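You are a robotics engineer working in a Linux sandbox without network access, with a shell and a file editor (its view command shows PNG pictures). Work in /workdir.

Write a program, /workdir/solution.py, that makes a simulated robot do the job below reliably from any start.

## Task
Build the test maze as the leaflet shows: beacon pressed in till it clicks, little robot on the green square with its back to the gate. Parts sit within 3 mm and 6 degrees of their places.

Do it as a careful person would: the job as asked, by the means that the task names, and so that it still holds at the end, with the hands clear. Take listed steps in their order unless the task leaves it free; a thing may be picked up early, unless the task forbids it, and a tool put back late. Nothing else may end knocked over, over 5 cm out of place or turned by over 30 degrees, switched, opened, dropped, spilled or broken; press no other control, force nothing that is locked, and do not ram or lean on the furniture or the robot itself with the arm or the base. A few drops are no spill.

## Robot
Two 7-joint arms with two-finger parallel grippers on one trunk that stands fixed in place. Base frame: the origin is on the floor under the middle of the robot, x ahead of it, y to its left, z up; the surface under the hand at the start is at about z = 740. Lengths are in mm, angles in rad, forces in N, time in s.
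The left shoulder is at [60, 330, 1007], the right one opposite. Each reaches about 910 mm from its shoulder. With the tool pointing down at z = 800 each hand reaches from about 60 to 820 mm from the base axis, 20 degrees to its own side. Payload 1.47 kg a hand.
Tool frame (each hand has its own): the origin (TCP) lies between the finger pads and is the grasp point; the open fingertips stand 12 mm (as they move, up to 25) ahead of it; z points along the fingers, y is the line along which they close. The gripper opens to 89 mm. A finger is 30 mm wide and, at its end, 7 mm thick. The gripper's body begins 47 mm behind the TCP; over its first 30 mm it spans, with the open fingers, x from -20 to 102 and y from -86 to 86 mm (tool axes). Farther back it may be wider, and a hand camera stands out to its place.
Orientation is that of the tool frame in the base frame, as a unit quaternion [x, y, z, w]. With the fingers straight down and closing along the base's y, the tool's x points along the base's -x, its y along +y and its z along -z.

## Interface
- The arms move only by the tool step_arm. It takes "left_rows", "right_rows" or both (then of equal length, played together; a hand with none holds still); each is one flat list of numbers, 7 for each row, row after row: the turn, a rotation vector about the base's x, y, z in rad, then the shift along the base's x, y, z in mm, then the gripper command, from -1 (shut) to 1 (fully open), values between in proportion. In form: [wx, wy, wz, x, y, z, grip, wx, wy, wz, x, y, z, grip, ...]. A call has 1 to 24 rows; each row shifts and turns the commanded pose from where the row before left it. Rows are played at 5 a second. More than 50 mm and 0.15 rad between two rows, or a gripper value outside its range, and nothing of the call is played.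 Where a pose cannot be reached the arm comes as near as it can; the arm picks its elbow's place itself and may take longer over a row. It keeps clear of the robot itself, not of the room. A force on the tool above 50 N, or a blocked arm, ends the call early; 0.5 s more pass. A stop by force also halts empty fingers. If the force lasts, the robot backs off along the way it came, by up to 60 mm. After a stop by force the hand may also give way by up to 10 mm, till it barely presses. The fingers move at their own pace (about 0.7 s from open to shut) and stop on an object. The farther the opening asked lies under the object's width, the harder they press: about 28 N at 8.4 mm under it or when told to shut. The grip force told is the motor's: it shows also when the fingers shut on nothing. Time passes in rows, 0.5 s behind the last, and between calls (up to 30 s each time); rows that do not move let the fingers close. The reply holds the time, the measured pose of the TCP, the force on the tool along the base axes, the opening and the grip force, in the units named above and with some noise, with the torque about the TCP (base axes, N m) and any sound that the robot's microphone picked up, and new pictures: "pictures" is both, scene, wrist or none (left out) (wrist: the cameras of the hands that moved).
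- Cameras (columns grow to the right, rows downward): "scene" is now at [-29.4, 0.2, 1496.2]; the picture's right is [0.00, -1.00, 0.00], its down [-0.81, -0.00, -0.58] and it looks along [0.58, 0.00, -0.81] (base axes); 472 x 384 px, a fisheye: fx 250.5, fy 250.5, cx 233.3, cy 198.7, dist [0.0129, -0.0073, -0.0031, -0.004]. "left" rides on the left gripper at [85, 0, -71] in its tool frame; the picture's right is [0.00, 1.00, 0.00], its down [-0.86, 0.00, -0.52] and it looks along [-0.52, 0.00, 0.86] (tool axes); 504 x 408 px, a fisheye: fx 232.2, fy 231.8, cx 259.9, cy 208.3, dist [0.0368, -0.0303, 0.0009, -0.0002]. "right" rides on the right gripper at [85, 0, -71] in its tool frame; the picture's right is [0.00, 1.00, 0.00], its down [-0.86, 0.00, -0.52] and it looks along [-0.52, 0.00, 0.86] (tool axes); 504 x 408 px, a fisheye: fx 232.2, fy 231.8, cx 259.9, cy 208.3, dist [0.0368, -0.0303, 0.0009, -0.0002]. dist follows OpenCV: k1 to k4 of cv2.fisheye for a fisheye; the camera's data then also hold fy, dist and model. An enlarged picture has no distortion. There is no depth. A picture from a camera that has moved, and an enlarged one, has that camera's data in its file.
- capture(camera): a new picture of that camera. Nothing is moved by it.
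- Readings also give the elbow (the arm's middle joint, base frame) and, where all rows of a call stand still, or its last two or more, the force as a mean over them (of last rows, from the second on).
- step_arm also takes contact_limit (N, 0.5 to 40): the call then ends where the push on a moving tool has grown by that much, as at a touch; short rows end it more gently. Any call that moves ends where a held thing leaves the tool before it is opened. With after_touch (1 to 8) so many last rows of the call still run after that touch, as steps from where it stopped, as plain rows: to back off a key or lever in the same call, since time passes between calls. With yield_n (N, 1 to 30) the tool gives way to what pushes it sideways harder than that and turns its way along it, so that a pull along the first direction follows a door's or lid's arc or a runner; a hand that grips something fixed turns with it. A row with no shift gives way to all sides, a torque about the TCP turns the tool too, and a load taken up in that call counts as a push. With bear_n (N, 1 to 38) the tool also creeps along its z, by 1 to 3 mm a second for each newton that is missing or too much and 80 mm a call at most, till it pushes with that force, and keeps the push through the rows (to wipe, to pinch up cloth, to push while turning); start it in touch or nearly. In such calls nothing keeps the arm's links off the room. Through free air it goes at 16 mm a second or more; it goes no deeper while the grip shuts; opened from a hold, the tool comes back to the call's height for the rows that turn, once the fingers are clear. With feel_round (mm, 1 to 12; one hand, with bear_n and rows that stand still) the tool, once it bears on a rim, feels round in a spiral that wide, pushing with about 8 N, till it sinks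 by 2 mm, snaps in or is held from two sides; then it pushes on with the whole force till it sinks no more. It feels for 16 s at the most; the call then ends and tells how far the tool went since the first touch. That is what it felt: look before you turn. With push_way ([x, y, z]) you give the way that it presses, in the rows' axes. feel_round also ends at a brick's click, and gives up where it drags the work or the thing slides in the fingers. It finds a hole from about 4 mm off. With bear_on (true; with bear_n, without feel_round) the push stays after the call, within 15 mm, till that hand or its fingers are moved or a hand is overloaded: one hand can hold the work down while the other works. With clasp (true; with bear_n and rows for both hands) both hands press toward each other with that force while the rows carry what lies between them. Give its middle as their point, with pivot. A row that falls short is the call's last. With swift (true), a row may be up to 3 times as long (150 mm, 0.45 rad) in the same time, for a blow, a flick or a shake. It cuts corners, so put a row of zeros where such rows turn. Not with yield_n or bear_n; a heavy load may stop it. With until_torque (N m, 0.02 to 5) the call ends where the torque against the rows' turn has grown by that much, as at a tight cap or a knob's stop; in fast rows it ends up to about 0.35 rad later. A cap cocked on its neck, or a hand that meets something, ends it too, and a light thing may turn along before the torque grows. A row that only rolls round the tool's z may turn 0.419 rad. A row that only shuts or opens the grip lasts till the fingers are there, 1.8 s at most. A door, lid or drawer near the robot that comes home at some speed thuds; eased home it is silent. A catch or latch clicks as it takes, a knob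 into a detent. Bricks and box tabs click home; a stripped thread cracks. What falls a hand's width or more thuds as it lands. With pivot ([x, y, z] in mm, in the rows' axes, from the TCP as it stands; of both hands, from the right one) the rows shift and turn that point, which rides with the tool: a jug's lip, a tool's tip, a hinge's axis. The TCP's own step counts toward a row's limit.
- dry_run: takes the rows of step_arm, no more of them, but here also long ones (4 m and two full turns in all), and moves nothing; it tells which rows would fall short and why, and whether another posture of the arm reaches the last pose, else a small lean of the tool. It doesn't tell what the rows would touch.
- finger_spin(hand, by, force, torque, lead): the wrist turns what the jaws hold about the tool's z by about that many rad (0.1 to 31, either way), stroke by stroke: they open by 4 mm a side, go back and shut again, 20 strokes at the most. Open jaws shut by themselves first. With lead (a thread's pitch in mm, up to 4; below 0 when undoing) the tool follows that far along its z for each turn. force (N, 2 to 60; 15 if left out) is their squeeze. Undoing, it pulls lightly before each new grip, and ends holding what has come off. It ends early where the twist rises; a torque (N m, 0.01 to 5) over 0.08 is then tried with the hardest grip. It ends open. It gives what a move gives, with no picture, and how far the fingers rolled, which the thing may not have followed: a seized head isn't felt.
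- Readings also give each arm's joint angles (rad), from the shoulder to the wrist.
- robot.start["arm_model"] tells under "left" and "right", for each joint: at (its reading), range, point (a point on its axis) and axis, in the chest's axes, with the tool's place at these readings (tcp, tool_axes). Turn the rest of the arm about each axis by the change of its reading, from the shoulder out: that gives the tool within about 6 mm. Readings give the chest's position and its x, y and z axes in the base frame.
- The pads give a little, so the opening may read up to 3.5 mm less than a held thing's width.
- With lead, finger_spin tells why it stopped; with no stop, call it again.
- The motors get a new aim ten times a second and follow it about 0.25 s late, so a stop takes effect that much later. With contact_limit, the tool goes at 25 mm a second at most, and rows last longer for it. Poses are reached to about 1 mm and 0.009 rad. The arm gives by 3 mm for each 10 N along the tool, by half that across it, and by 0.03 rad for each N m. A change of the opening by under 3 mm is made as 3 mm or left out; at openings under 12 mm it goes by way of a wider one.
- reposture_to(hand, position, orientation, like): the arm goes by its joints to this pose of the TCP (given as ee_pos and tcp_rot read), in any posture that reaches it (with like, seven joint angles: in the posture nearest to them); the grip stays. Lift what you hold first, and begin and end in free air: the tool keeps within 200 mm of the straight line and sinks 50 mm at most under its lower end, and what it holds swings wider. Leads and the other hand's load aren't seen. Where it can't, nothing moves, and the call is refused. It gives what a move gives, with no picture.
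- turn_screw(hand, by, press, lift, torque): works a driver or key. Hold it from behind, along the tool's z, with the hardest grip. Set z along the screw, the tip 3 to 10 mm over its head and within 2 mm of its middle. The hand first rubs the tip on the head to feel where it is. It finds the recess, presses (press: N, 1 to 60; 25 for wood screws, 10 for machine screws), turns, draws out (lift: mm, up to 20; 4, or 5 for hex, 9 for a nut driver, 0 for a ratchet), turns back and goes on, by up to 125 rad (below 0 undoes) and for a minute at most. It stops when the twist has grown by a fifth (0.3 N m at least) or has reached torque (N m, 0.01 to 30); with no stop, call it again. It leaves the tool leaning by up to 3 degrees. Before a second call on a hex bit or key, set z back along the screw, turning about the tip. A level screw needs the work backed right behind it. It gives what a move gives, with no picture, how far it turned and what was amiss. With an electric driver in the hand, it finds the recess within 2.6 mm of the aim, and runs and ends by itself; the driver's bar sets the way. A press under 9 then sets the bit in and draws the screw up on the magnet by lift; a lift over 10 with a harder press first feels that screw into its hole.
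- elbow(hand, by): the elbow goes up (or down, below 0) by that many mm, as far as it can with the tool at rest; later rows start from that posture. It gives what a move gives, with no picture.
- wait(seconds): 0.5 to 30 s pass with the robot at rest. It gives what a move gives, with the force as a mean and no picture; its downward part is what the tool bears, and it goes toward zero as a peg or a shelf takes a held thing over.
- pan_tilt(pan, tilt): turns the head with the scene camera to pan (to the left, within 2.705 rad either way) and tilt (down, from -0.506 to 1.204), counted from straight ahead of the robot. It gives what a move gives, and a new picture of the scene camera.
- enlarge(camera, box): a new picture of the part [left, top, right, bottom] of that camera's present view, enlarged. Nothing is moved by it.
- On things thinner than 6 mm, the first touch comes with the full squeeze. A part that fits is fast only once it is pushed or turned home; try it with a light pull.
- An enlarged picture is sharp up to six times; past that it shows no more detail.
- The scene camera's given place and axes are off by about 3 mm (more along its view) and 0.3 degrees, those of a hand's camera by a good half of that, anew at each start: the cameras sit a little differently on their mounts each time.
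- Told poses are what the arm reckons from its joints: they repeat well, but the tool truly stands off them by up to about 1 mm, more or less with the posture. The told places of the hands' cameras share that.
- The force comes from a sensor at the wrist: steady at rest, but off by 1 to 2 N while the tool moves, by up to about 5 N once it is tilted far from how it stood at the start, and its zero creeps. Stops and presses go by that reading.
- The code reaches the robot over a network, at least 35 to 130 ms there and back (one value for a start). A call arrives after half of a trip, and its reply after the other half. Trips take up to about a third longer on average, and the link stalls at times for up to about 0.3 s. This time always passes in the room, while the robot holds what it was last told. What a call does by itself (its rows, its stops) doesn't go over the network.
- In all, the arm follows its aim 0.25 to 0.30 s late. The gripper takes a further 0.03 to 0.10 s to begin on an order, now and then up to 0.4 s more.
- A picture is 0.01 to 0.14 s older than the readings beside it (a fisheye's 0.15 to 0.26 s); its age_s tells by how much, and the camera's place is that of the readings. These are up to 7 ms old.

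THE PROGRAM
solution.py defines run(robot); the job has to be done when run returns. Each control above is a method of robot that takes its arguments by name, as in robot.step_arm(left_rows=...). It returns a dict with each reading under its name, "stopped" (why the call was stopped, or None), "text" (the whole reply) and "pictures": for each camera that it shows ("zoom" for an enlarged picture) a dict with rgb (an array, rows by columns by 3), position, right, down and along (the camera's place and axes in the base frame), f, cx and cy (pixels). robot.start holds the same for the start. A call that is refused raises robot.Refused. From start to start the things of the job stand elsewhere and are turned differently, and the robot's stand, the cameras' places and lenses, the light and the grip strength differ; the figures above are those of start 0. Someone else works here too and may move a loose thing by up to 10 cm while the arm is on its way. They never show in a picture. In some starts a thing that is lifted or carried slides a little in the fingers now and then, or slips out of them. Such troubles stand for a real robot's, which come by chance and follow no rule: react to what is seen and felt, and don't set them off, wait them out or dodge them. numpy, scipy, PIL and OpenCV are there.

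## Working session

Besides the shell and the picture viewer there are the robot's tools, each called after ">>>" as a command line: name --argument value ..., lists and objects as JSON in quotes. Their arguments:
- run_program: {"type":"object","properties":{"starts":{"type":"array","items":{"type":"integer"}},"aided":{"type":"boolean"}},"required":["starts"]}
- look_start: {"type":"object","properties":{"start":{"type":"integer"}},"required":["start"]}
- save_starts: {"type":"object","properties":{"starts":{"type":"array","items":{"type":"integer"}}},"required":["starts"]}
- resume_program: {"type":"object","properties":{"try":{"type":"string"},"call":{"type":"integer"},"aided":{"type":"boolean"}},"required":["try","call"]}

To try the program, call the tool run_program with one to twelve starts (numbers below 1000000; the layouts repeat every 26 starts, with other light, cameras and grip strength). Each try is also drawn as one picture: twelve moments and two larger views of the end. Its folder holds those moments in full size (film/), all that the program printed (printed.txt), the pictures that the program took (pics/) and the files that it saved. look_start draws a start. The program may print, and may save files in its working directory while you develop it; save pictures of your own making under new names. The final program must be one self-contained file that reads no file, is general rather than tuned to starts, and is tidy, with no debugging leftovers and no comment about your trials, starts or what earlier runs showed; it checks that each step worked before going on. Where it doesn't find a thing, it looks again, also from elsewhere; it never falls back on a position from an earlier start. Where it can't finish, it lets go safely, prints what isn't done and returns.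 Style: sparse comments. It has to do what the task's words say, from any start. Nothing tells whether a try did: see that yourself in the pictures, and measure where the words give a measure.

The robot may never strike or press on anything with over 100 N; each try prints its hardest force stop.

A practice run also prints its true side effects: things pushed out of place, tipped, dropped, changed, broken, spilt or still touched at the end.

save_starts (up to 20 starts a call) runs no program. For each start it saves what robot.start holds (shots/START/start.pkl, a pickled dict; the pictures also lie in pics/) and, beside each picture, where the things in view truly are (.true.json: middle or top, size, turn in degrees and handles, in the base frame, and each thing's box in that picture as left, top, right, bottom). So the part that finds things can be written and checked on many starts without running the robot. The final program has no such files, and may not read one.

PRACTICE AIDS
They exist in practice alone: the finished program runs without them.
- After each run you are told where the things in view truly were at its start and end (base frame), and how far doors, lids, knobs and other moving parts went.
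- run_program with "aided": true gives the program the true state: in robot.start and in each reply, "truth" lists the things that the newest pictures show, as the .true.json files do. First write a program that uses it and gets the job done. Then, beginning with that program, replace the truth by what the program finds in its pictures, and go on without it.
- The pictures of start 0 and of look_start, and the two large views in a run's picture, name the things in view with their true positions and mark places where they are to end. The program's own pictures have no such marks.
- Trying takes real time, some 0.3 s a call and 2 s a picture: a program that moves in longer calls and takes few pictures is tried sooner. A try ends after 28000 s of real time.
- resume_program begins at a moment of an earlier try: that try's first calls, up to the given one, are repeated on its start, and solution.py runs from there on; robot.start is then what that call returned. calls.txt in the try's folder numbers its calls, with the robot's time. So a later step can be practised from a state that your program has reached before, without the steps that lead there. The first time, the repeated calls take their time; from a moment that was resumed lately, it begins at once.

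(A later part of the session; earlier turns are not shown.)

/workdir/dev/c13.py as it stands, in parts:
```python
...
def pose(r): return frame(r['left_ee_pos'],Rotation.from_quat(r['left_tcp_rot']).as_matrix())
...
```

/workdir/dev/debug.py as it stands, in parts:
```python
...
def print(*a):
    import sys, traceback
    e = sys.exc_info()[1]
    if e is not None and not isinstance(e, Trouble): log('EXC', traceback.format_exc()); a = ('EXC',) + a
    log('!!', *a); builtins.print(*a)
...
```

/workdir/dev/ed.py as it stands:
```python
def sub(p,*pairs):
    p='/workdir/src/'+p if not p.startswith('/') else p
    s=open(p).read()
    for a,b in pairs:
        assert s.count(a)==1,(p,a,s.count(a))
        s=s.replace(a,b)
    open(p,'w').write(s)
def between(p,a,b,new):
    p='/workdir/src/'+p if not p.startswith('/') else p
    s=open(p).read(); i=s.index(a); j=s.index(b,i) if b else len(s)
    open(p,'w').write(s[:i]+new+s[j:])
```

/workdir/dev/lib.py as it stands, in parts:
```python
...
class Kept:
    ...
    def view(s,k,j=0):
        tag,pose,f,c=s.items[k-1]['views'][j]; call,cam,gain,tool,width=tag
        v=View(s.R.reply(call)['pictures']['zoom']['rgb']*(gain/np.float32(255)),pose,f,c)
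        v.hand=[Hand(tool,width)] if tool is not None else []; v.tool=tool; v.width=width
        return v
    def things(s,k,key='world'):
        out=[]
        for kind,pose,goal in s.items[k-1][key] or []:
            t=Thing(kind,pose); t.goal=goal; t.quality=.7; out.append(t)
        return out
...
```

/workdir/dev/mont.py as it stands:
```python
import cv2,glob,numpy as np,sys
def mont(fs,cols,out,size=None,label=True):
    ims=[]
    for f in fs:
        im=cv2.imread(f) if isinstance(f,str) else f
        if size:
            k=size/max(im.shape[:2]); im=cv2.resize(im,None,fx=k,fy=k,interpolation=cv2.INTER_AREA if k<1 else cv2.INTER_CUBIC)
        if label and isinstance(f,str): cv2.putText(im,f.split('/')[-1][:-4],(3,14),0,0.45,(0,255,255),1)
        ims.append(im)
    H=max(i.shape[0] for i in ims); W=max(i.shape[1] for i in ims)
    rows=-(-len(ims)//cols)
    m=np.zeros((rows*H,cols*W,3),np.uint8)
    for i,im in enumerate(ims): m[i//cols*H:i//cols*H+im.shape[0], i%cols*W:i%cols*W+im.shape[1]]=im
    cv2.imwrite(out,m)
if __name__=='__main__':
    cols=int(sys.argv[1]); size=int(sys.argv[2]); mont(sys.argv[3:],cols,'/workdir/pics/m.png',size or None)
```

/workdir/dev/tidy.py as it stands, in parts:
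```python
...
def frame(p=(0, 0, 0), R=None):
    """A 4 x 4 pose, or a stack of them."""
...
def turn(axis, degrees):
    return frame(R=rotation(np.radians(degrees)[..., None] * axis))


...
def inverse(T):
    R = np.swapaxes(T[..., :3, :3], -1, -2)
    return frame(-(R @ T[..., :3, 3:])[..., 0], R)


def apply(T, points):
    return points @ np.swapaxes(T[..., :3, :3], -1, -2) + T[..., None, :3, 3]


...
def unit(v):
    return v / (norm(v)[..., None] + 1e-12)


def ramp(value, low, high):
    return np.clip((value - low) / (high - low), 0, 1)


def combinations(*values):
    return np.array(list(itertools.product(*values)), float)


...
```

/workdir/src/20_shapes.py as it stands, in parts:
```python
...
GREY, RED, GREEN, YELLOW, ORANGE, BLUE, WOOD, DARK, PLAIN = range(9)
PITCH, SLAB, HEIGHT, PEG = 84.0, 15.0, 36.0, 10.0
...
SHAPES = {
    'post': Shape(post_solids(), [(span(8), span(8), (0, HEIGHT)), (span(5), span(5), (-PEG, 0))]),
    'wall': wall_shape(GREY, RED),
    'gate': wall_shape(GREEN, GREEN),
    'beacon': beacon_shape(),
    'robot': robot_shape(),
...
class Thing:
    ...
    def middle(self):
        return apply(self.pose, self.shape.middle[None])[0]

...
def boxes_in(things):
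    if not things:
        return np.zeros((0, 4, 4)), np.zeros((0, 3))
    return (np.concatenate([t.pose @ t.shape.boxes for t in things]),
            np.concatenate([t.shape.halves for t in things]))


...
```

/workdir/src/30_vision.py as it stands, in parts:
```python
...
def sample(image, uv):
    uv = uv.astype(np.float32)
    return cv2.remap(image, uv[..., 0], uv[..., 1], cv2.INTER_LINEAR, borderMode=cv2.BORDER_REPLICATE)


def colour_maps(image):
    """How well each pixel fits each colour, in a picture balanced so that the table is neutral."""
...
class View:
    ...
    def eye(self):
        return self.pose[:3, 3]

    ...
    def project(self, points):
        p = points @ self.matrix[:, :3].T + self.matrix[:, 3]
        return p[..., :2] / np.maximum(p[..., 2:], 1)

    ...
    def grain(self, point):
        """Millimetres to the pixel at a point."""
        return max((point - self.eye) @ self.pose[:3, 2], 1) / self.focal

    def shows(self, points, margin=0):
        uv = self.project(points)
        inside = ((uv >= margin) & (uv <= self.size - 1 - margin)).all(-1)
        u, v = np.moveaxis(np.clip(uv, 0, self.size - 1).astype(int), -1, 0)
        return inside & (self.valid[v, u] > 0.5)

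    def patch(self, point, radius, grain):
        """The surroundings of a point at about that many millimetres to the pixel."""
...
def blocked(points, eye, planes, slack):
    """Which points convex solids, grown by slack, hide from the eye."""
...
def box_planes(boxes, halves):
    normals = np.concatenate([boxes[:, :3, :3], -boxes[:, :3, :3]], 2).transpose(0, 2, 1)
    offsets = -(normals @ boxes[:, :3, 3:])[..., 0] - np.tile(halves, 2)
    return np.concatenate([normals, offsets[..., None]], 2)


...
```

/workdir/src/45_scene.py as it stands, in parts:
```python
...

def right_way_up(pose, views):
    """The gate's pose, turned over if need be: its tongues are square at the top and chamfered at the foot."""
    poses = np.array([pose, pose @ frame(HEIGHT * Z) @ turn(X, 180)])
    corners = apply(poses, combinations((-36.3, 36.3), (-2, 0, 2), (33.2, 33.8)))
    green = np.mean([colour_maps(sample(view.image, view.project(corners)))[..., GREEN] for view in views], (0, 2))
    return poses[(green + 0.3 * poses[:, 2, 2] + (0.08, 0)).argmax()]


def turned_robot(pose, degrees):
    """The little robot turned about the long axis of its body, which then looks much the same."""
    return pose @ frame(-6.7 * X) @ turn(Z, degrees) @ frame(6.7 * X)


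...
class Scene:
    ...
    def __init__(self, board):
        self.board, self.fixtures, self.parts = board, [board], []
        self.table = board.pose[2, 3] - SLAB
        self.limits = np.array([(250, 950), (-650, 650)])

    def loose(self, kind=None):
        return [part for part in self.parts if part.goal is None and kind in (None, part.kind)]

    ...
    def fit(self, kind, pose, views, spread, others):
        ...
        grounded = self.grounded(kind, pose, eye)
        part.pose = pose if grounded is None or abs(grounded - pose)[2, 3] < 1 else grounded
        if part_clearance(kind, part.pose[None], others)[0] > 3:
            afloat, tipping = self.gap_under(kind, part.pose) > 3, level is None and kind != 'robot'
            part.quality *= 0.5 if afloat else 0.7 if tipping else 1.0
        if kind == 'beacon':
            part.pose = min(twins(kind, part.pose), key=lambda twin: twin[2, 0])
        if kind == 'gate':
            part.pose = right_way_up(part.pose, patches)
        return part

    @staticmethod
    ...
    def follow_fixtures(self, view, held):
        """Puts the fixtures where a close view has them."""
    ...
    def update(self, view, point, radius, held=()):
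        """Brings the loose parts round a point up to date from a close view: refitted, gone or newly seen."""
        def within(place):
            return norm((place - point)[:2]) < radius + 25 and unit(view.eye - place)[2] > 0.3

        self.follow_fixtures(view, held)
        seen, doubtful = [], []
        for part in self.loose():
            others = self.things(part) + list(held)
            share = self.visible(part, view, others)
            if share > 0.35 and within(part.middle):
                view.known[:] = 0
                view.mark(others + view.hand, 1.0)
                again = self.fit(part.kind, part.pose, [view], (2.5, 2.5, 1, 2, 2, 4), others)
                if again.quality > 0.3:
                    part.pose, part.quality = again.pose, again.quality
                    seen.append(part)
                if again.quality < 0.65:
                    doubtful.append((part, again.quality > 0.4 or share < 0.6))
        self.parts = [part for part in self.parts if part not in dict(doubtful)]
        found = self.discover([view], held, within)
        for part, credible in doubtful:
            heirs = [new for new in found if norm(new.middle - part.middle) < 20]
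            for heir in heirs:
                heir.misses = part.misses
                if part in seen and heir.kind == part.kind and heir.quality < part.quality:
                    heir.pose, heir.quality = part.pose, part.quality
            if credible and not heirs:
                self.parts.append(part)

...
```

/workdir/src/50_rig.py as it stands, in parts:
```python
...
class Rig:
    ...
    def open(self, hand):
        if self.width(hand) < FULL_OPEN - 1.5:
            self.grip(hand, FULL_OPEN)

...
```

View /workdir/pics/m.png

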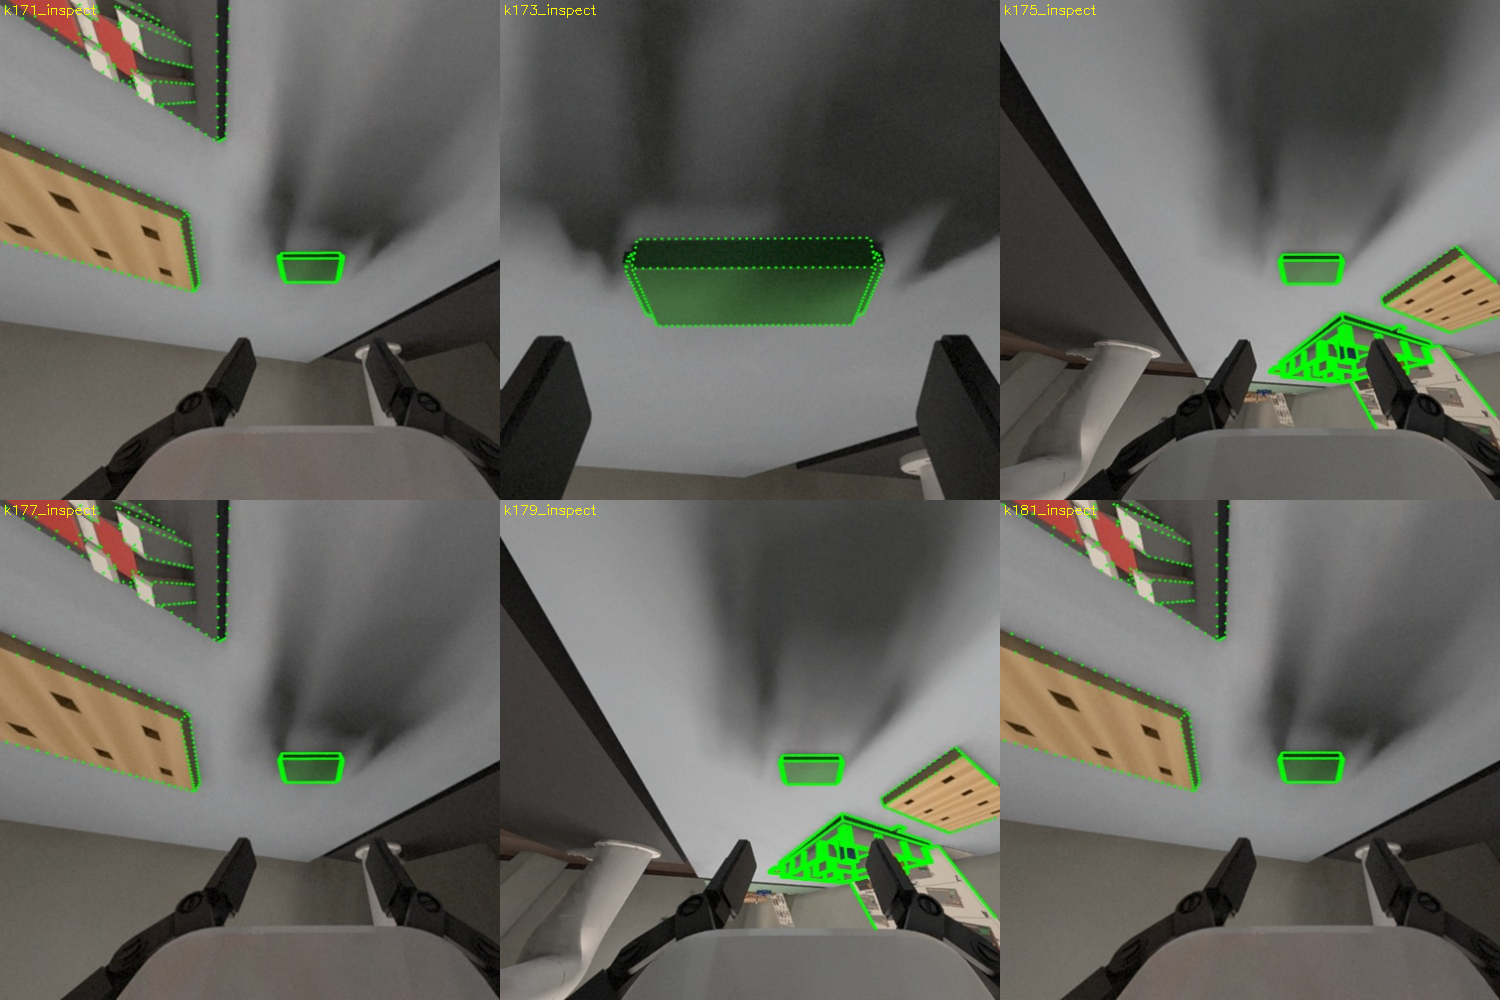

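```bash
cd /workdir && export OMP_NUM_THREADS=1 && cat > dev/flip.py <<'EOF'
exec(open('/workdir/dev/lib.py').read())
OVER=frame(HEIGHT*Z)@turn(X,180)
def old(pose,view):
    poses=np.array([pose,pose@OVER])
    corners = apply(poses, combinations((-36.3, 36.3), (-2, 0, 2), (33.2, 33.8)))
    g=colour_maps(sample(view.image, view.project(corners)))[..., GREEN].mean(1)
    return g[0]-g[1]
def new(pose,view,others,slack=0.3):
    shape=SHAPES['gate']; poses=np.array([pose,pose@OVER]); votes=[]; ns=[]
    tips=combinations((-36.5,-36,36,36.5),(-1.7,0,1.7),(32.8,33.5,34.2))
    for a,b in (poses,poses[::-1]):
        points=apply(a,tips)
        beyond=apply(inverse(b),points+80*unit(points-view.eye))
        ok=~blocked(beyond,apply(inverse(b),view.eye[None])[0],shape.planes,slack*view.grain(points[0])/0.3*1.0)&view.shows(points,2)
        ok&=~blocked(points,view.eye,box_planes(*boxes_in(others+view.hand)),0)
        g=colour_maps(sample(view.image,view.project(points)[None]))[0,:,GREEN]
        votes.append(((g-0.4)*ok).mean()); ns.append(ok.mean())
    return votes[0]-votes[1],ns
if __name__=='__main__':
  for run in sys.argv[1:]:
    K=Kept(run); n=0
    for k,it in enumerate(K.items,1):
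        if it['name']!='inspect': continue
        th=K.things(k)
        for t in th:
            if t.kind=='gate' and t.goal is None:
                v=K.view(k)
                if not v.shows(t.middle[None],10)[0] or unit(v.eye-t.middle)[2]<.3: continue
                p=t.pose if t.pose[:3,2]@(0.3,0.31,1)>0 else t.pose@OVER
                vote,ns=new(p,v,[o for o in th if o is not t])
                n+=1
                if n<14: print(run[-8:],k,t.middle.round(),p[:3,2],'grain %.2f face %.2f old %5.2f new %5.2f'%(v.grain(t.middle),abs(unit(v.eye-t.middle)@p[:3,1]),old(p,v),vote),np.round(ns,2))
EOF
python3 dev/flip.py 038_start141 038_start131 037_start105 038_start137 038_start135
```

```text
start141 68 [ 506. -320.  744.] [-0.53  0.85  0.  ] grain 0.71 face 0.80 old -0.51 new -0.10 [0.08 0.11]
start141 78 [ 506. -320.  744.] [-0.53  0.85  0.  ] grain 1.36 face 0.56 old -0.50 new  0.00 [0. 0.]
start141 80 [ 506. -320.  744.] [-0.53  0.85  0.  ] grain 0.50 face 0.49 old -0.47 new  0.00 [0. 0.]
start141 88 [ 506. -320.  744.] [-0.53  0.85 -0.  ] grain 1.13 face 0.75 old  0.22 new -0.01 [0.08 0.  ]
start141 90 [ 506. -320.  744.] [-0.53  0.85 -0.  ] grain 0.41 face 0.68 old -0.21 new -0.10 [0.42 0.11]
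start141 98 [ 506. -320.  744.] [-0.53  0.85 -0.  ] grain 0.80 face 0.81 old -0.28 new  0.00 [0.03 0.03]
start141 108 [ 506. -320.  744.] [-0.53  0.85 -0.  ] grain 1.73 face 0.45 old  0.46 new  0.00 [0. 0.]
start141 138 [ 506. -320.  744.] [-0.53  0.85 -0.  ] grain 1.37 face 0.45 old -0.46 new  0.00 [0. 0.]
start141 146 [ 506. -320.  744.] [-0.53  0.85 -0.  ] grain 1.11 face 0.53 old -0.29 new  0.00 [0. 0.]
start141 155 [ 507. -320.  744.] [-0.52  0.86 -0.  ] grain 0.77 face 1.00 old  0.08 new -0.09 [0.25 0.25]
start141 157 [ 507. -319.  743.] [-0.53  0.85  0.  ] grain 0.32 face 1.00 old -0.05 new -0.05 [0.56 0.56]
start141 159 [ 506. -320.  744.] [-0.52  0.85  0.  ] grain 0.74 face 0.95 old -0.11 new -0.04 [0.25 0.25]
start141 161 [ 506. -320.  744.] [-0.53  0.85  0.  ] grain 0.95 face 0.89 old -0.51 new  0.01 [0.   0.03]
start131 86 [ 534. -371.  744.] [-0.09  1.    0.  ] grain 1.41 face 0.49 old  0.00 new  0.00 [0. 0.]
start131 96 [ 534. -371.  744.] [-0.09  1.    0.  ] grain 0.75 face 0.80 old -0.62 new -0.09 [0.03 0.14]
start131 139 [ 534. -371.  744.] [-0.09  1.    0.  ] grain 0.93 face 0.64 old -0.10 new -0.03 [0.08 0.  ]
start131 159 [ 535. -370.  743.] [-0.08  1.    0.  ] grain 0.80 face 0.99 old -0.54 new -0.29 [0.19 0.36]
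start131 161 [ 535. -371.  744.] [-0.08  1.    0.  ] grain 0.38 face 0.97 old -0.32 new -0.48 [0.33 0.69]
start131 167 [ 401. -424.  756.] [0. 0. 1.] grain 0.62 face 0.67 old  0.86 new  0.18 [0.22 0.11]
start131 169 [ 401. -425.  756.] [0. 0. 1.] grain 0.72 face 0.01 old  0.16 new  0.07 [0.25 0.  ]
start131 171 [ 401. -425.  757.] [0. 0. 1.] grain 0.32 face 0.00 old  0.26 new  0.25 [0.42 0.  ]
start105 100 [ 535. -372.  744.] [-0.09  1.    0.  ] grain 0.74 face 0.80 old -0.30 new -0.06 [0.06 0.14]
start105 132 [ 535. -372.  744.] [-0.09  1.    0.  ] grain 0.92 face 0.65 old -0.06 new  0.00 [0. 0.]
start105 136 [ 535. -372.  744.] [-0.09  1.    0.  ] grain 1.62 face 0.69 old  0.40 new  0.00 [0. 0.]
start105 141 [ 535. -372.  744.] [-0.09  1.    0.  ] grain 1.53 face 0.53 old  0.03 new  0.00 [0. 0.]
start105 161 [ 534. -370.  743.] [-0.09  1.    0.  ] grain 0.80 face 0.99 old -0.52 new -0.31 [0.19 0.39]
start105 163 [ 534. -371.  744.] [-0.09  1.    0.  ] grain 0.37 face 0.97 old -0.33 new -0.53 [0.33 0.72]
start105 169 [ 351. -300.  757.] [ 0. -0.  1.] grain 0.61 face 0.67 old  0.87 new  0.19 [0.22 0.14]
start105 171 [ 351. -301.  757.] [0. 0. 1.] grain 0.75 face 0.00 old  0.26 new  0.03 [0.08 0.  ]
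start105 173 [ 351. -301.  757.] [ 0. -0.  1.] grain 0.32 face 0.00 old  0.36 new  0.25 [0.42 0.  ]
start105 205 [ 350. -300.  757.] [-0.  0.  1.] grain 0.47 face 0.00 old -0.17 new  0.05 [0.08 0.  ]
start105 208 [ 350. -300.  757.] [ 0. -0.  1.] grain 0.75 face 0.00 old  0.32 new  0.04 [0.08 0.  ]
start105 210 [ 350. -300.  757.] [ 0. -0.  1.] grain 0.32 face 0.00 old  0.41 new  0.25 [0.42 0.  ]
start137 58 [ 616. -183.  761.] [-0.05  0.12  0.99] grain 0.88 face 0.75 old  0.00 new  0.00 [0. 0.]
start137 126 [ 616. -183.  761.] [-0.05  0.12  0.99] grain 0.62 face 0.43 old  0.00 new  0.00 [0. 0.]
start137 148 [ 616. -183.  761.] [-0.05  0.12  0.99] grain 1.07 face 0.53 old  0.17 new  0.00 [0. 0.]
start137 177 [ 616. -177.  765.] [ 0. -0.  1.] grain 0.86 face 0.04 old -0.03 new -0.03 [0.08 0.  ]
start137 179 [ 616. -175.  764.] [0.   0.04 1.  ] grain 0.33 face 0.01 old  0.14 new -0.01 [0.25 0.  ]
start137 192 [375. 300. 757.] [0. 0. 1.] grain 0.49 face 0.01 old  0.17 new  0.00 [0.42 0.  ]
start137 195 [375. 301. 757.] [ 0. -0.  1.] grain 0.73 face 0.01 old  0.10 new -0.02 [0.25 0.  ]
start137 197 [375. 300. 757.] [0. 0. 1.] grain 0.33 face 0.01 old  0.16 new  0.10 [0.42 0.  ]
start135 90 [ 612. -366.  763.] [ 0.   -0.15  0.99] grain 0.88 face 0.33 old  0.37 new  0.00 [0. 0.]
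start135 100 [ 612. -366.  763.] [ 0.   -0.15  0.99] grain 1.17 face 0.47 old -0.02 new  0.00 [0. 0.]
start135 102 [ 612. -366.  763.] [ 0.   -0.15  0.99] grain 0.45 face 0.52 old  0.00 new  0.00 [0. 0.]
start135 120 [ 611. -365.  762.] [ 0.   -0.16  0.99] grain 0.67 face 0.30 old  0.50 new  0.22 [0.42 0.  ]
start135 130 [ 611. -365.  762.] [ 0.   -0.16  0.99] grain 0.70 face 0.58 old -0.46 new  0.00 [0. 0.]
start135 169 [ 611. -366.  762.] [-0.01 -0.15  0.99] grain 0.93 face 0.01 old  0.19 new -0.03 [0.08 0.  ]
start135 171 [ 610. -367.  763.] [-0.01 -0.17  0.99] grain 0.31 face 0.01 old  0.07 new  0.00 [0.08 0.08]
```

```bash
cd /workdir && export OMP_NUM_THREADS=1 && cat > dev/y4.py <<'EOF'
exec(open('/workdir/dev/flip.py').read().split("if __name__")[0])
fs=[]
for run,k in (('038_start141',157),('038_start141',155),('038_start141',163),('038_start141',173),('038_start137',197),('038_start131',161),('038_start131',171),('038_start135',171),('038_start137',179)):
    K=Kept(run); t=[t for t in K.things(k) if t.kind=='gate'][0]; v=K.view(k); p=v.patch(t.middle,42,0.1)
    s=600/p.size.max(); im=cv2.resize(bgr(p,0.6),None,fx=s,fy=s,interpolation=cv2.INTER_CUBIC)
    for pose,col in ((t.pose,(0,0,255)),(t.pose@OVER,(255,0,0))):
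        for u,w in (p.project(apply(pose,combinations((-36.3,36.3),(0,),(33.5,))))+.5)*s-.5: cv2.circle(im,(int(u),int(w)),1,col,-1)
    fs.append(f'/workdir/pics/g{run[-3:]}_{k}.png'); cv2.imwrite(fs[-1],im)
os.system('python3 dev/mont.py 3 600 '+' '.join(fs))
EOF
python3 dev/y4.py
```

```text
(no output)
```

View /workdir/pics/m.png

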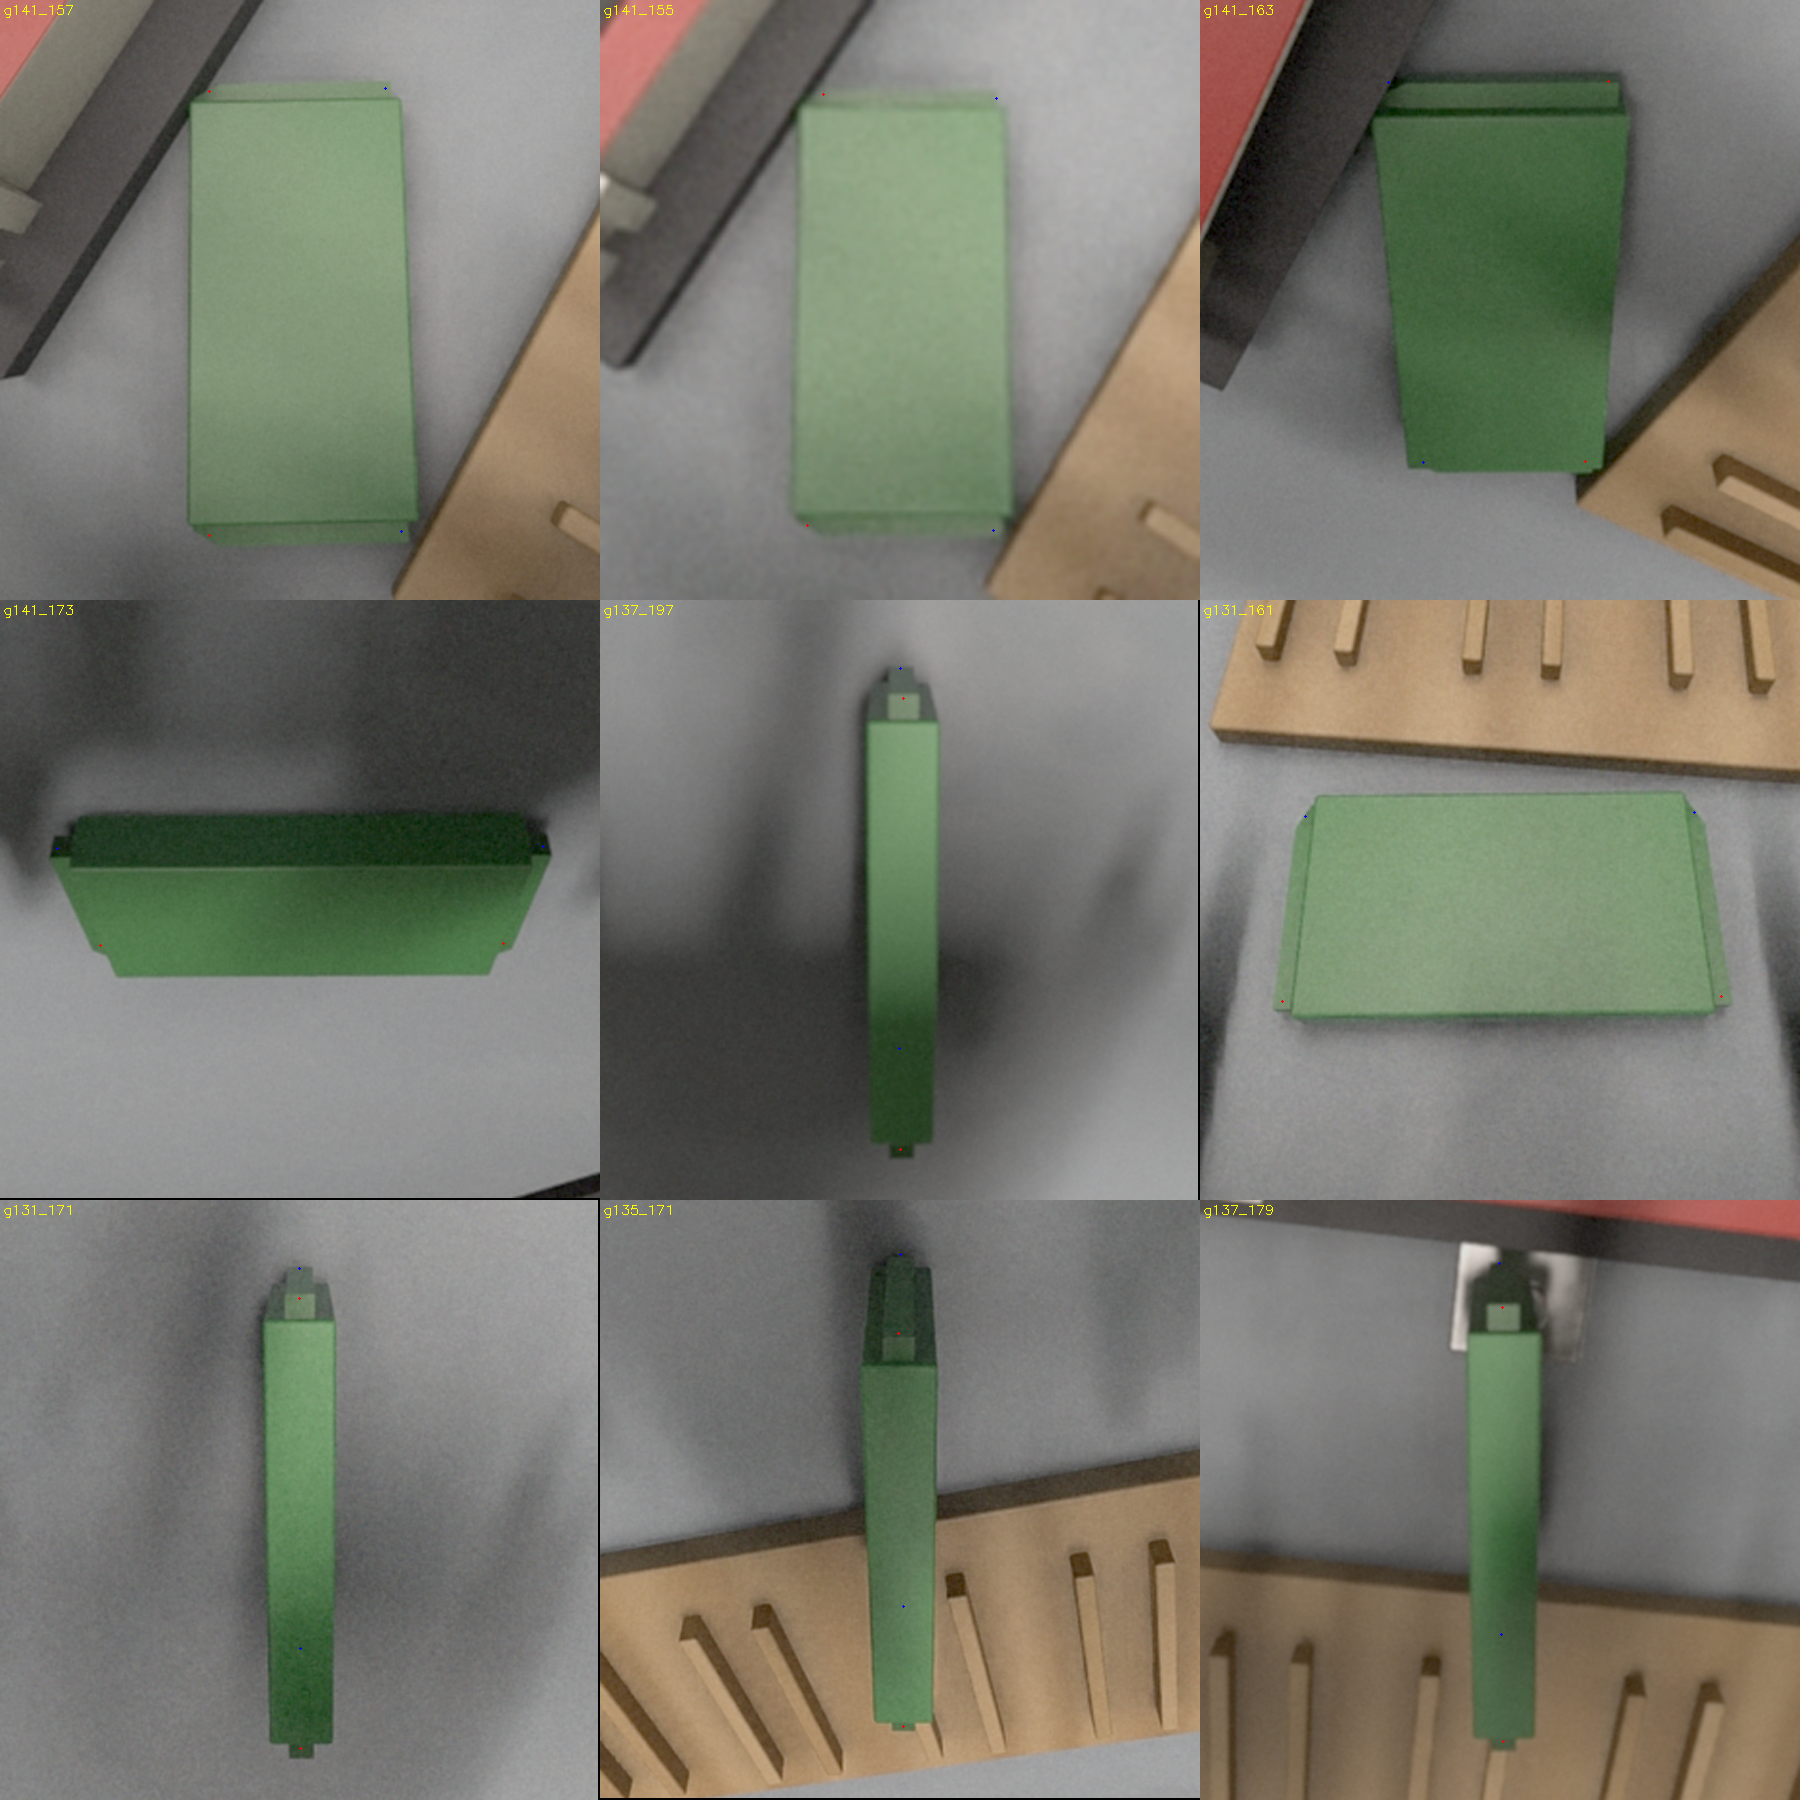

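```bash
cd /workdir && export OMP_NUM_THREADS=1 && python3 - <<'EOF'
exec(open('/workdir/dev/ed.py').read())
between('45_scene.py',"def right_way_up(pose, views):","def turned_robot",'''def square_tongues(pose, turned_over, view, others):
    """How surely a view shows the gate's tongues square at the top, where they would be chamfered if turned over."""
    def greenness(points):
        red, green, blue = sample(view.image, view.project(points)[None])[0].T
        return (green - (red + blue) / 2) / (green + 0.02)

    tips = apply(pose, combinations((-36.5, -36, 36, 36.5), (-1.7, 0, 1.7), (32.8, 33.5, 34.2)))
    tongues = np.median(greenness(apply(pose, combinations((-35.3, 35.3), [0], range(10, 27, 4)))))
    ends = apply(inverse(turned_over), np.vstack([view.eye, tips + 80 * unit(tips - view.eye)]))
    telling = view.shows(tips, 2) & ~blocked(tips, view.eye, box_planes(*boxes_in(others + view.hand)), 0)
    telling &= ~blocked(ends[1:], ends[0], SHAPES['gate'].planes, view.grain(tips[0]))
    return ((ramp(greenness(tips) / max(tongues, 0.06), 0.2, 0.7) - 0.5) * telling).mean()


''')
sub('45_scene.py',
("""            part.pose = right_way_up(part.pose, patches)
        return part
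""","""            part.pose = self.right_way_up(part.pose, patches, others)
        return part

    def right_way_up(self, pose, views, others):
        \"\"\"The gate's pose, turned over if its tongues say so; where they don't tell, as it was before.\"\"\"
        poses = np.array([pose, pose @ frame(HEIGHT * Z) @ turn(X, 180)])
        votes = [sum(square_tongues(*pair, view, others) for view in views) for pair in (poses, poses[::-1])]
        return poses[(votes + poses[:, :3, 2] @ (0.1 * Z + 0.04 * self.gate_top)).argmax()]
"""),
("""        self.limits = np.array([(250, 950), (-650, 650)])
""","""        self.limits = np.array([(250, 950), (-650, 650)])
        self.gate_top = Z
"""),
("""        self.follow_fixtures(view, held)
        seen, doubtful = [], []
""","""        self.follow_fixtures(view, held)
        for gate in self.loose('gate'):
            self.gate_top = gate.pose[:3, 2]
        seen, doubtful = [], []
"""))
s=open('/workdir/dev/flip.py').read()
s=s.replace("vote,ns=new(p,v,[o for o in th if o is not t])","vote,ns=new(p,v,[o for o in th if o is not t]); ot=[o for o in th if o is not t]; v2=square_tongues(p,p@OVER,v,ot)-square_tongues(p@OVER,p,v,ot)")
s=s.replace("np.round(ns,2))","np.round(ns,2),'rel %5.2f'%v2)").replace("n<14","n<22 and max(ns)>0")
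open('/workdir/dev/flip.py','w').write(s)
EOF
python3 dev/flip.py 038_start141 038_start131 037_start105 038_start137 038_start135 038_start130 038_start132 037_start110 037_start106
```

```text
start141 68 [ 506. -320.  744.] [-0.53  0.85  0.  ] grain 0.71 face 0.80 old -0.51 new -0.10 [0.08 0.11] rel -0.10
start141 88 [ 506. -320.  744.] [-0.53  0.85 -0.  ] grain 1.13 face 0.75 old  0.22 new -0.01 [0.08 0.  ] rel  0.04
start141 90 [ 506. -320.  744.] [-0.53  0.85 -0.  ] grain 0.41 face 0.68 old -0.21 new -0.10 [0.42 0.11] rel  0.16
start141 98 [ 506. -320.  744.] [-0.53  0.85 -0.  ] grain 0.80 face 0.81 old -0.28 new  0.00 [0.03 0.03] rel  0.00
start141 155 [ 507. -320.  744.] [-0.52  0.86 -0.  ] grain 0.77 face 1.00 old  0.08 new -0.09 [0.25 0.25] rel -0.05
start141 157 [ 507. -319.  743.] [-0.53  0.85  0.  ] grain 0.32 face 1.00 old -0.05 new -0.05 [0.56 0.56] rel -0.02
start141 159 [ 506. -320.  744.] [-0.52  0.85  0.  ] grain 0.74 face 0.95 old -0.11 new -0.04 [0.25 0.25] rel -0.01
start141 161 [ 506. -320.  744.] [-0.53  0.85  0.  ] grain 0.95 face 0.89 old -0.51 new  0.01 [0.   0.03] rel  0.00
start141 163 [ 506. -320.  744.] [-0.53  0.85 -0.  ] grain 0.32 face 0.84 old -0.58 new -0.10 [0.03 0.25] rel -0.10
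start141 169 [375. 150. 744.] [-0.47  0.88  0.  ] grain 0.56 face 0.90 old -0.58 new -0.14 [0.17 0.14] rel -0.10
start141 171 [375. 151. 744.] [-0.47  0.88  0.  ] grain 1.22 face 0.77 old  0.08 new  0.02 [0.   0.06] rel  0.03
start141 173 [375. 150. 744.] [-0.47  0.88  0.  ] grain 0.31 face 0.51 old  0.32 new  0.05 [0.22 0.5 ] rel -0.30
start141 175 [375. 150. 744.] [-0.47  0.88 -0.  ] grain 1.22 face 0.77 old -0.80 new -0.02 [0.06 0.  ] rel -0.03
start141 177 [375. 151. 744.] [-0.47  0.88 -0.  ] grain 1.22 face 0.77 old  0.12 new  0.02 [0.   0.06] rel  0.02
start141 179 [375. 150. 744.] [-0.47  0.88  0.  ] grain 1.23 face 0.77 old -0.82 new -0.02 [0.06 0.  ] rel -0.03
start141 181 [375. 151. 744.] [-0.47  0.88 -0.  ] grain 1.22 face 0.77 old  0.14 new  0.02 [0.   0.06] rel  0.02
start131 96 [ 534. -371.  744.] [-0.09  1.    0.  ] grain 0.75 face 0.80 old -0.62 new -0.09 [0.03 0.14] rel -0.07
start131 139 [ 534. -371.  744.] [-0.09  1.    0.  ] grain 0.93 face 0.64 old -0.10 new -0.03 [0.08 0.  ] rel -0.04
start131 159 [ 535. -370.  743.] [-0.08  1.    0.  ] grain 0.80 face 0.99 old -0.54 new -0.29 [0.19 0.36] rel -0.26
start131 161 [ 535. -371.  744.] [-0.08  1.    0.  ] grain 0.38 face 0.97 old -0.32 new -0.48 [0.33 0.69] rel -0.42
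start131 167 [ 401. -424.  756.] [0. 0. 1.] grain 0.62 face 0.67 old  0.86 new  0.18 [0.22 0.11] rel  0.16
start131 169 [ 401. -425.  756.] [0. 0. 1.] grain 0.72 face 0.01 old  0.16 new  0.07 [0.25 0.  ] rel  0.06
start131 171 [ 401. -425.  757.] [0. 0. 1.] grain 0.32 face 0.00 old  0.26 new  0.25 [0.42 0.  ] rel  0.21
start105 100 [ 535. -372.  744.] [-0.09  1.    0.  ] grain 0.74 face 0.80 old -0.30 new -0.06 [0.06 0.14] rel -0.06
start105 161 [ 534. -370.  743.] [-0.09  1.    0.  ] grain 0.80 face 0.99 old -0.52 new -0.31 [0.19 0.39] rel -0.27
start105 163 [ 534. -371.  744.] [-0.09  1.    0.  ] grain 0.37 face 0.97 old -0.33 new -0.53 [0.33 0.72] rel -0.47
start105 169 [ 351. -300.  757.] [ 0. -0.  1.] grain 0.61 face 0.67 old  0.87 new  0.19 [0.22 0.14] rel  0.18
start105 171 [ 351. -301.  757.] [0. 0. 1.] grain 0.75 face 0.00 old  0.26 new  0.03 [0.08 0.  ] rel  0.02
start105 173 [ 351. -301.  757.] [ 0. -0.  1.] grain 0.32 face 0.00 old  0.36 new  0.25 [0.42 0.  ] rel  0.21
start105 205 [ 350. -300.  757.] [-0.  0.  1.] grain 0.47 face 0.00 old -0.17 new  0.05 [0.08 0.  ] rel  0.04
start105 208 [ 350. -300.  757.] [ 0. -0.  1.] grain 0.75 face 0.00 old  0.32 new  0.04 [0.08 0.  ] rel  0.02
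start105 210 [ 350. -300.  757.] [ 0. -0.  1.] grain 0.32 face 0.00 old  0.41 new  0.25 [0.42 0.  ] rel  0.21
start137 177 [ 616. -177.  765.] [ 0. -0.  1.] grain 0.86 face 0.04 old -0.03 new -0.03 [0.08 0.  ] rel -0.04
start137 179 [ 616. -175.  764.] [0.   0.04 1.  ] grain 0.33 face 0.01 old  0.14 new -0.01 [0.25 0.  ] rel  0.10
start137 192 [375. 300. 757.] [0. 0. 1.] grain 0.49 face 0.01 old  0.17 new  0.00 [0.42 0.  ] rel  0.00
start137 195 [375. 301. 757.] [ 0. -0.  1.] grain 0.73 face 0.01 old  0.10 new -0.02 [0.25 0.  ] rel  0.01
start137 197 [375. 300. 757.] [0. 0. 1.] grain 0.33 face 0.01 old  0.16 new  0.10 [0.42 0.  ] rel  0.20
start135 120 [ 611. -365.  762.] [ 0.   -0.16  0.99] grain 0.67 face 0.30 old  0.50 new  0.22 [0.42 0.  ] rel  0.21
start135 169 [ 611. -366.  762.] [-0.01 -0.15  0.99] grain 0.93 face 0.01 old  0.19 new -0.03 [0.08 0.  ] rel  0.03
start135 171 [ 610. -367.  763.] [-0.01 -0.17  0.99] grain 0.31 face 0.01 old  0.07 new  0.00 [0.08 0.08] rel  0.01
start130 68 [ 464. -304.  757.] [0. 0. 1.] grain 0.90 face 0.31 old  0.50 new  0.03 [0.   0.08] rel  0.04
start130 70 [ 464. -304.  757.] [0. 0. 1.] grain 0.36 face 0.34 old  0.50 new  0.17 [0.   0.42] rel -0.05
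start130 78 [ 463. -305.  757.] [-0.  0.  1.] grain 0.75 face 0.55 old  0.22 new  0.03 [0.14 0.  ] rel  0.07
start130 169 [ 464. -304.  757.] [-0.  0.  1.] grain 0.84 face 0.02 old  0.25 new  0.04 [0.17 0.  ] rel  0.00
start130 171 [ 464. -304.  757.] [-0. -0.  1.] grain 0.33 face 0.01 old  0.30 new  0.25 [0.42 0.  ] rel  0.21
start132 98 [ 711. -222.  757.] [-0. -0.  1.] grain 0.78 face 0.72 old  0.73 new  0.09 [0.14 0.03] rel  0.08
start132 118 [ 711. -222.  757.] [-0. -0.  1.] grain 0.75 face 0.08 old -0.02 new  0.06 [0.   0.17] rel -0.03
start132 181 [ 711. -222.  757.] [-0. -0.  1.] grain 0.87 face 0.01 old  0.40 new  0.04 [0.08 0.  ] rel  0.02
start132 183 [ 711. -222.  757.] [ 0. -0.  1.] grain 0.30 face 0.00 old  0.50 new  0.18 [0.25 0.08] rel  0.17
start110 88 [ 416. -160.  757.] [ 0. -0.  1.] grain 0.94 face 0.69 old  0.50 new  0.03 [0.03 0.03] rel  0.03
start110 100 [ 417. -159.  757.] [ 0. -0.  1.] grain 0.42 face 0.13 old  0.66 new  0.03 [0.   0.08] rel  0.04
start110 144 [ 417. -159.  757.] [ 0. -0.  1.] grain 0.76 face 0.34 old  0.67 new  0.03 [0.   0.08] rel  0.04
start110 207 [ 417. -159.  757.] [ 0. -0.  1.] grain 0.93 face 0.81 old  0.50 new -0.01 [0.06 0.03] rel -0.01
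start110 248 [ 417. -159.  757.] [ 0. -0.  1.] grain 0.87 face 0.01 old  0.40 new  0.02 [0.08 0.  ] rel  0.01
start110 250 [ 417. -160.  757.] [0. 0. 1.] grain 0.32 face 0.01 old  0.48 new  0.12 [0.08 0.17] rel  0.12
start106 96 [ 711. -223.  756.] [-0. -0.  1.] grain 0.78 face 0.72 old  0.49 new  0.13 [0.17 0.08] rel  0.12
start106 116 [ 711. -223.  756.] [-0. -0.  1.] grain 0.75 face 0.09 old  0.50 new  0.07 [0.   0.17] rel  0.08
start106 165 [ 711. -223.  756.] [ 0. -0.  1.] grain 0.89 face 0.01 old  0.50 new  0.04 [0.08 0.  ] rel  0.02
start106 167 [ 711. -223.  756.] [ 0. -0.  1.] grain 0.30 face 0.00 old  0.50 new  0.22 [0.25 0.17] rel  0.20
```

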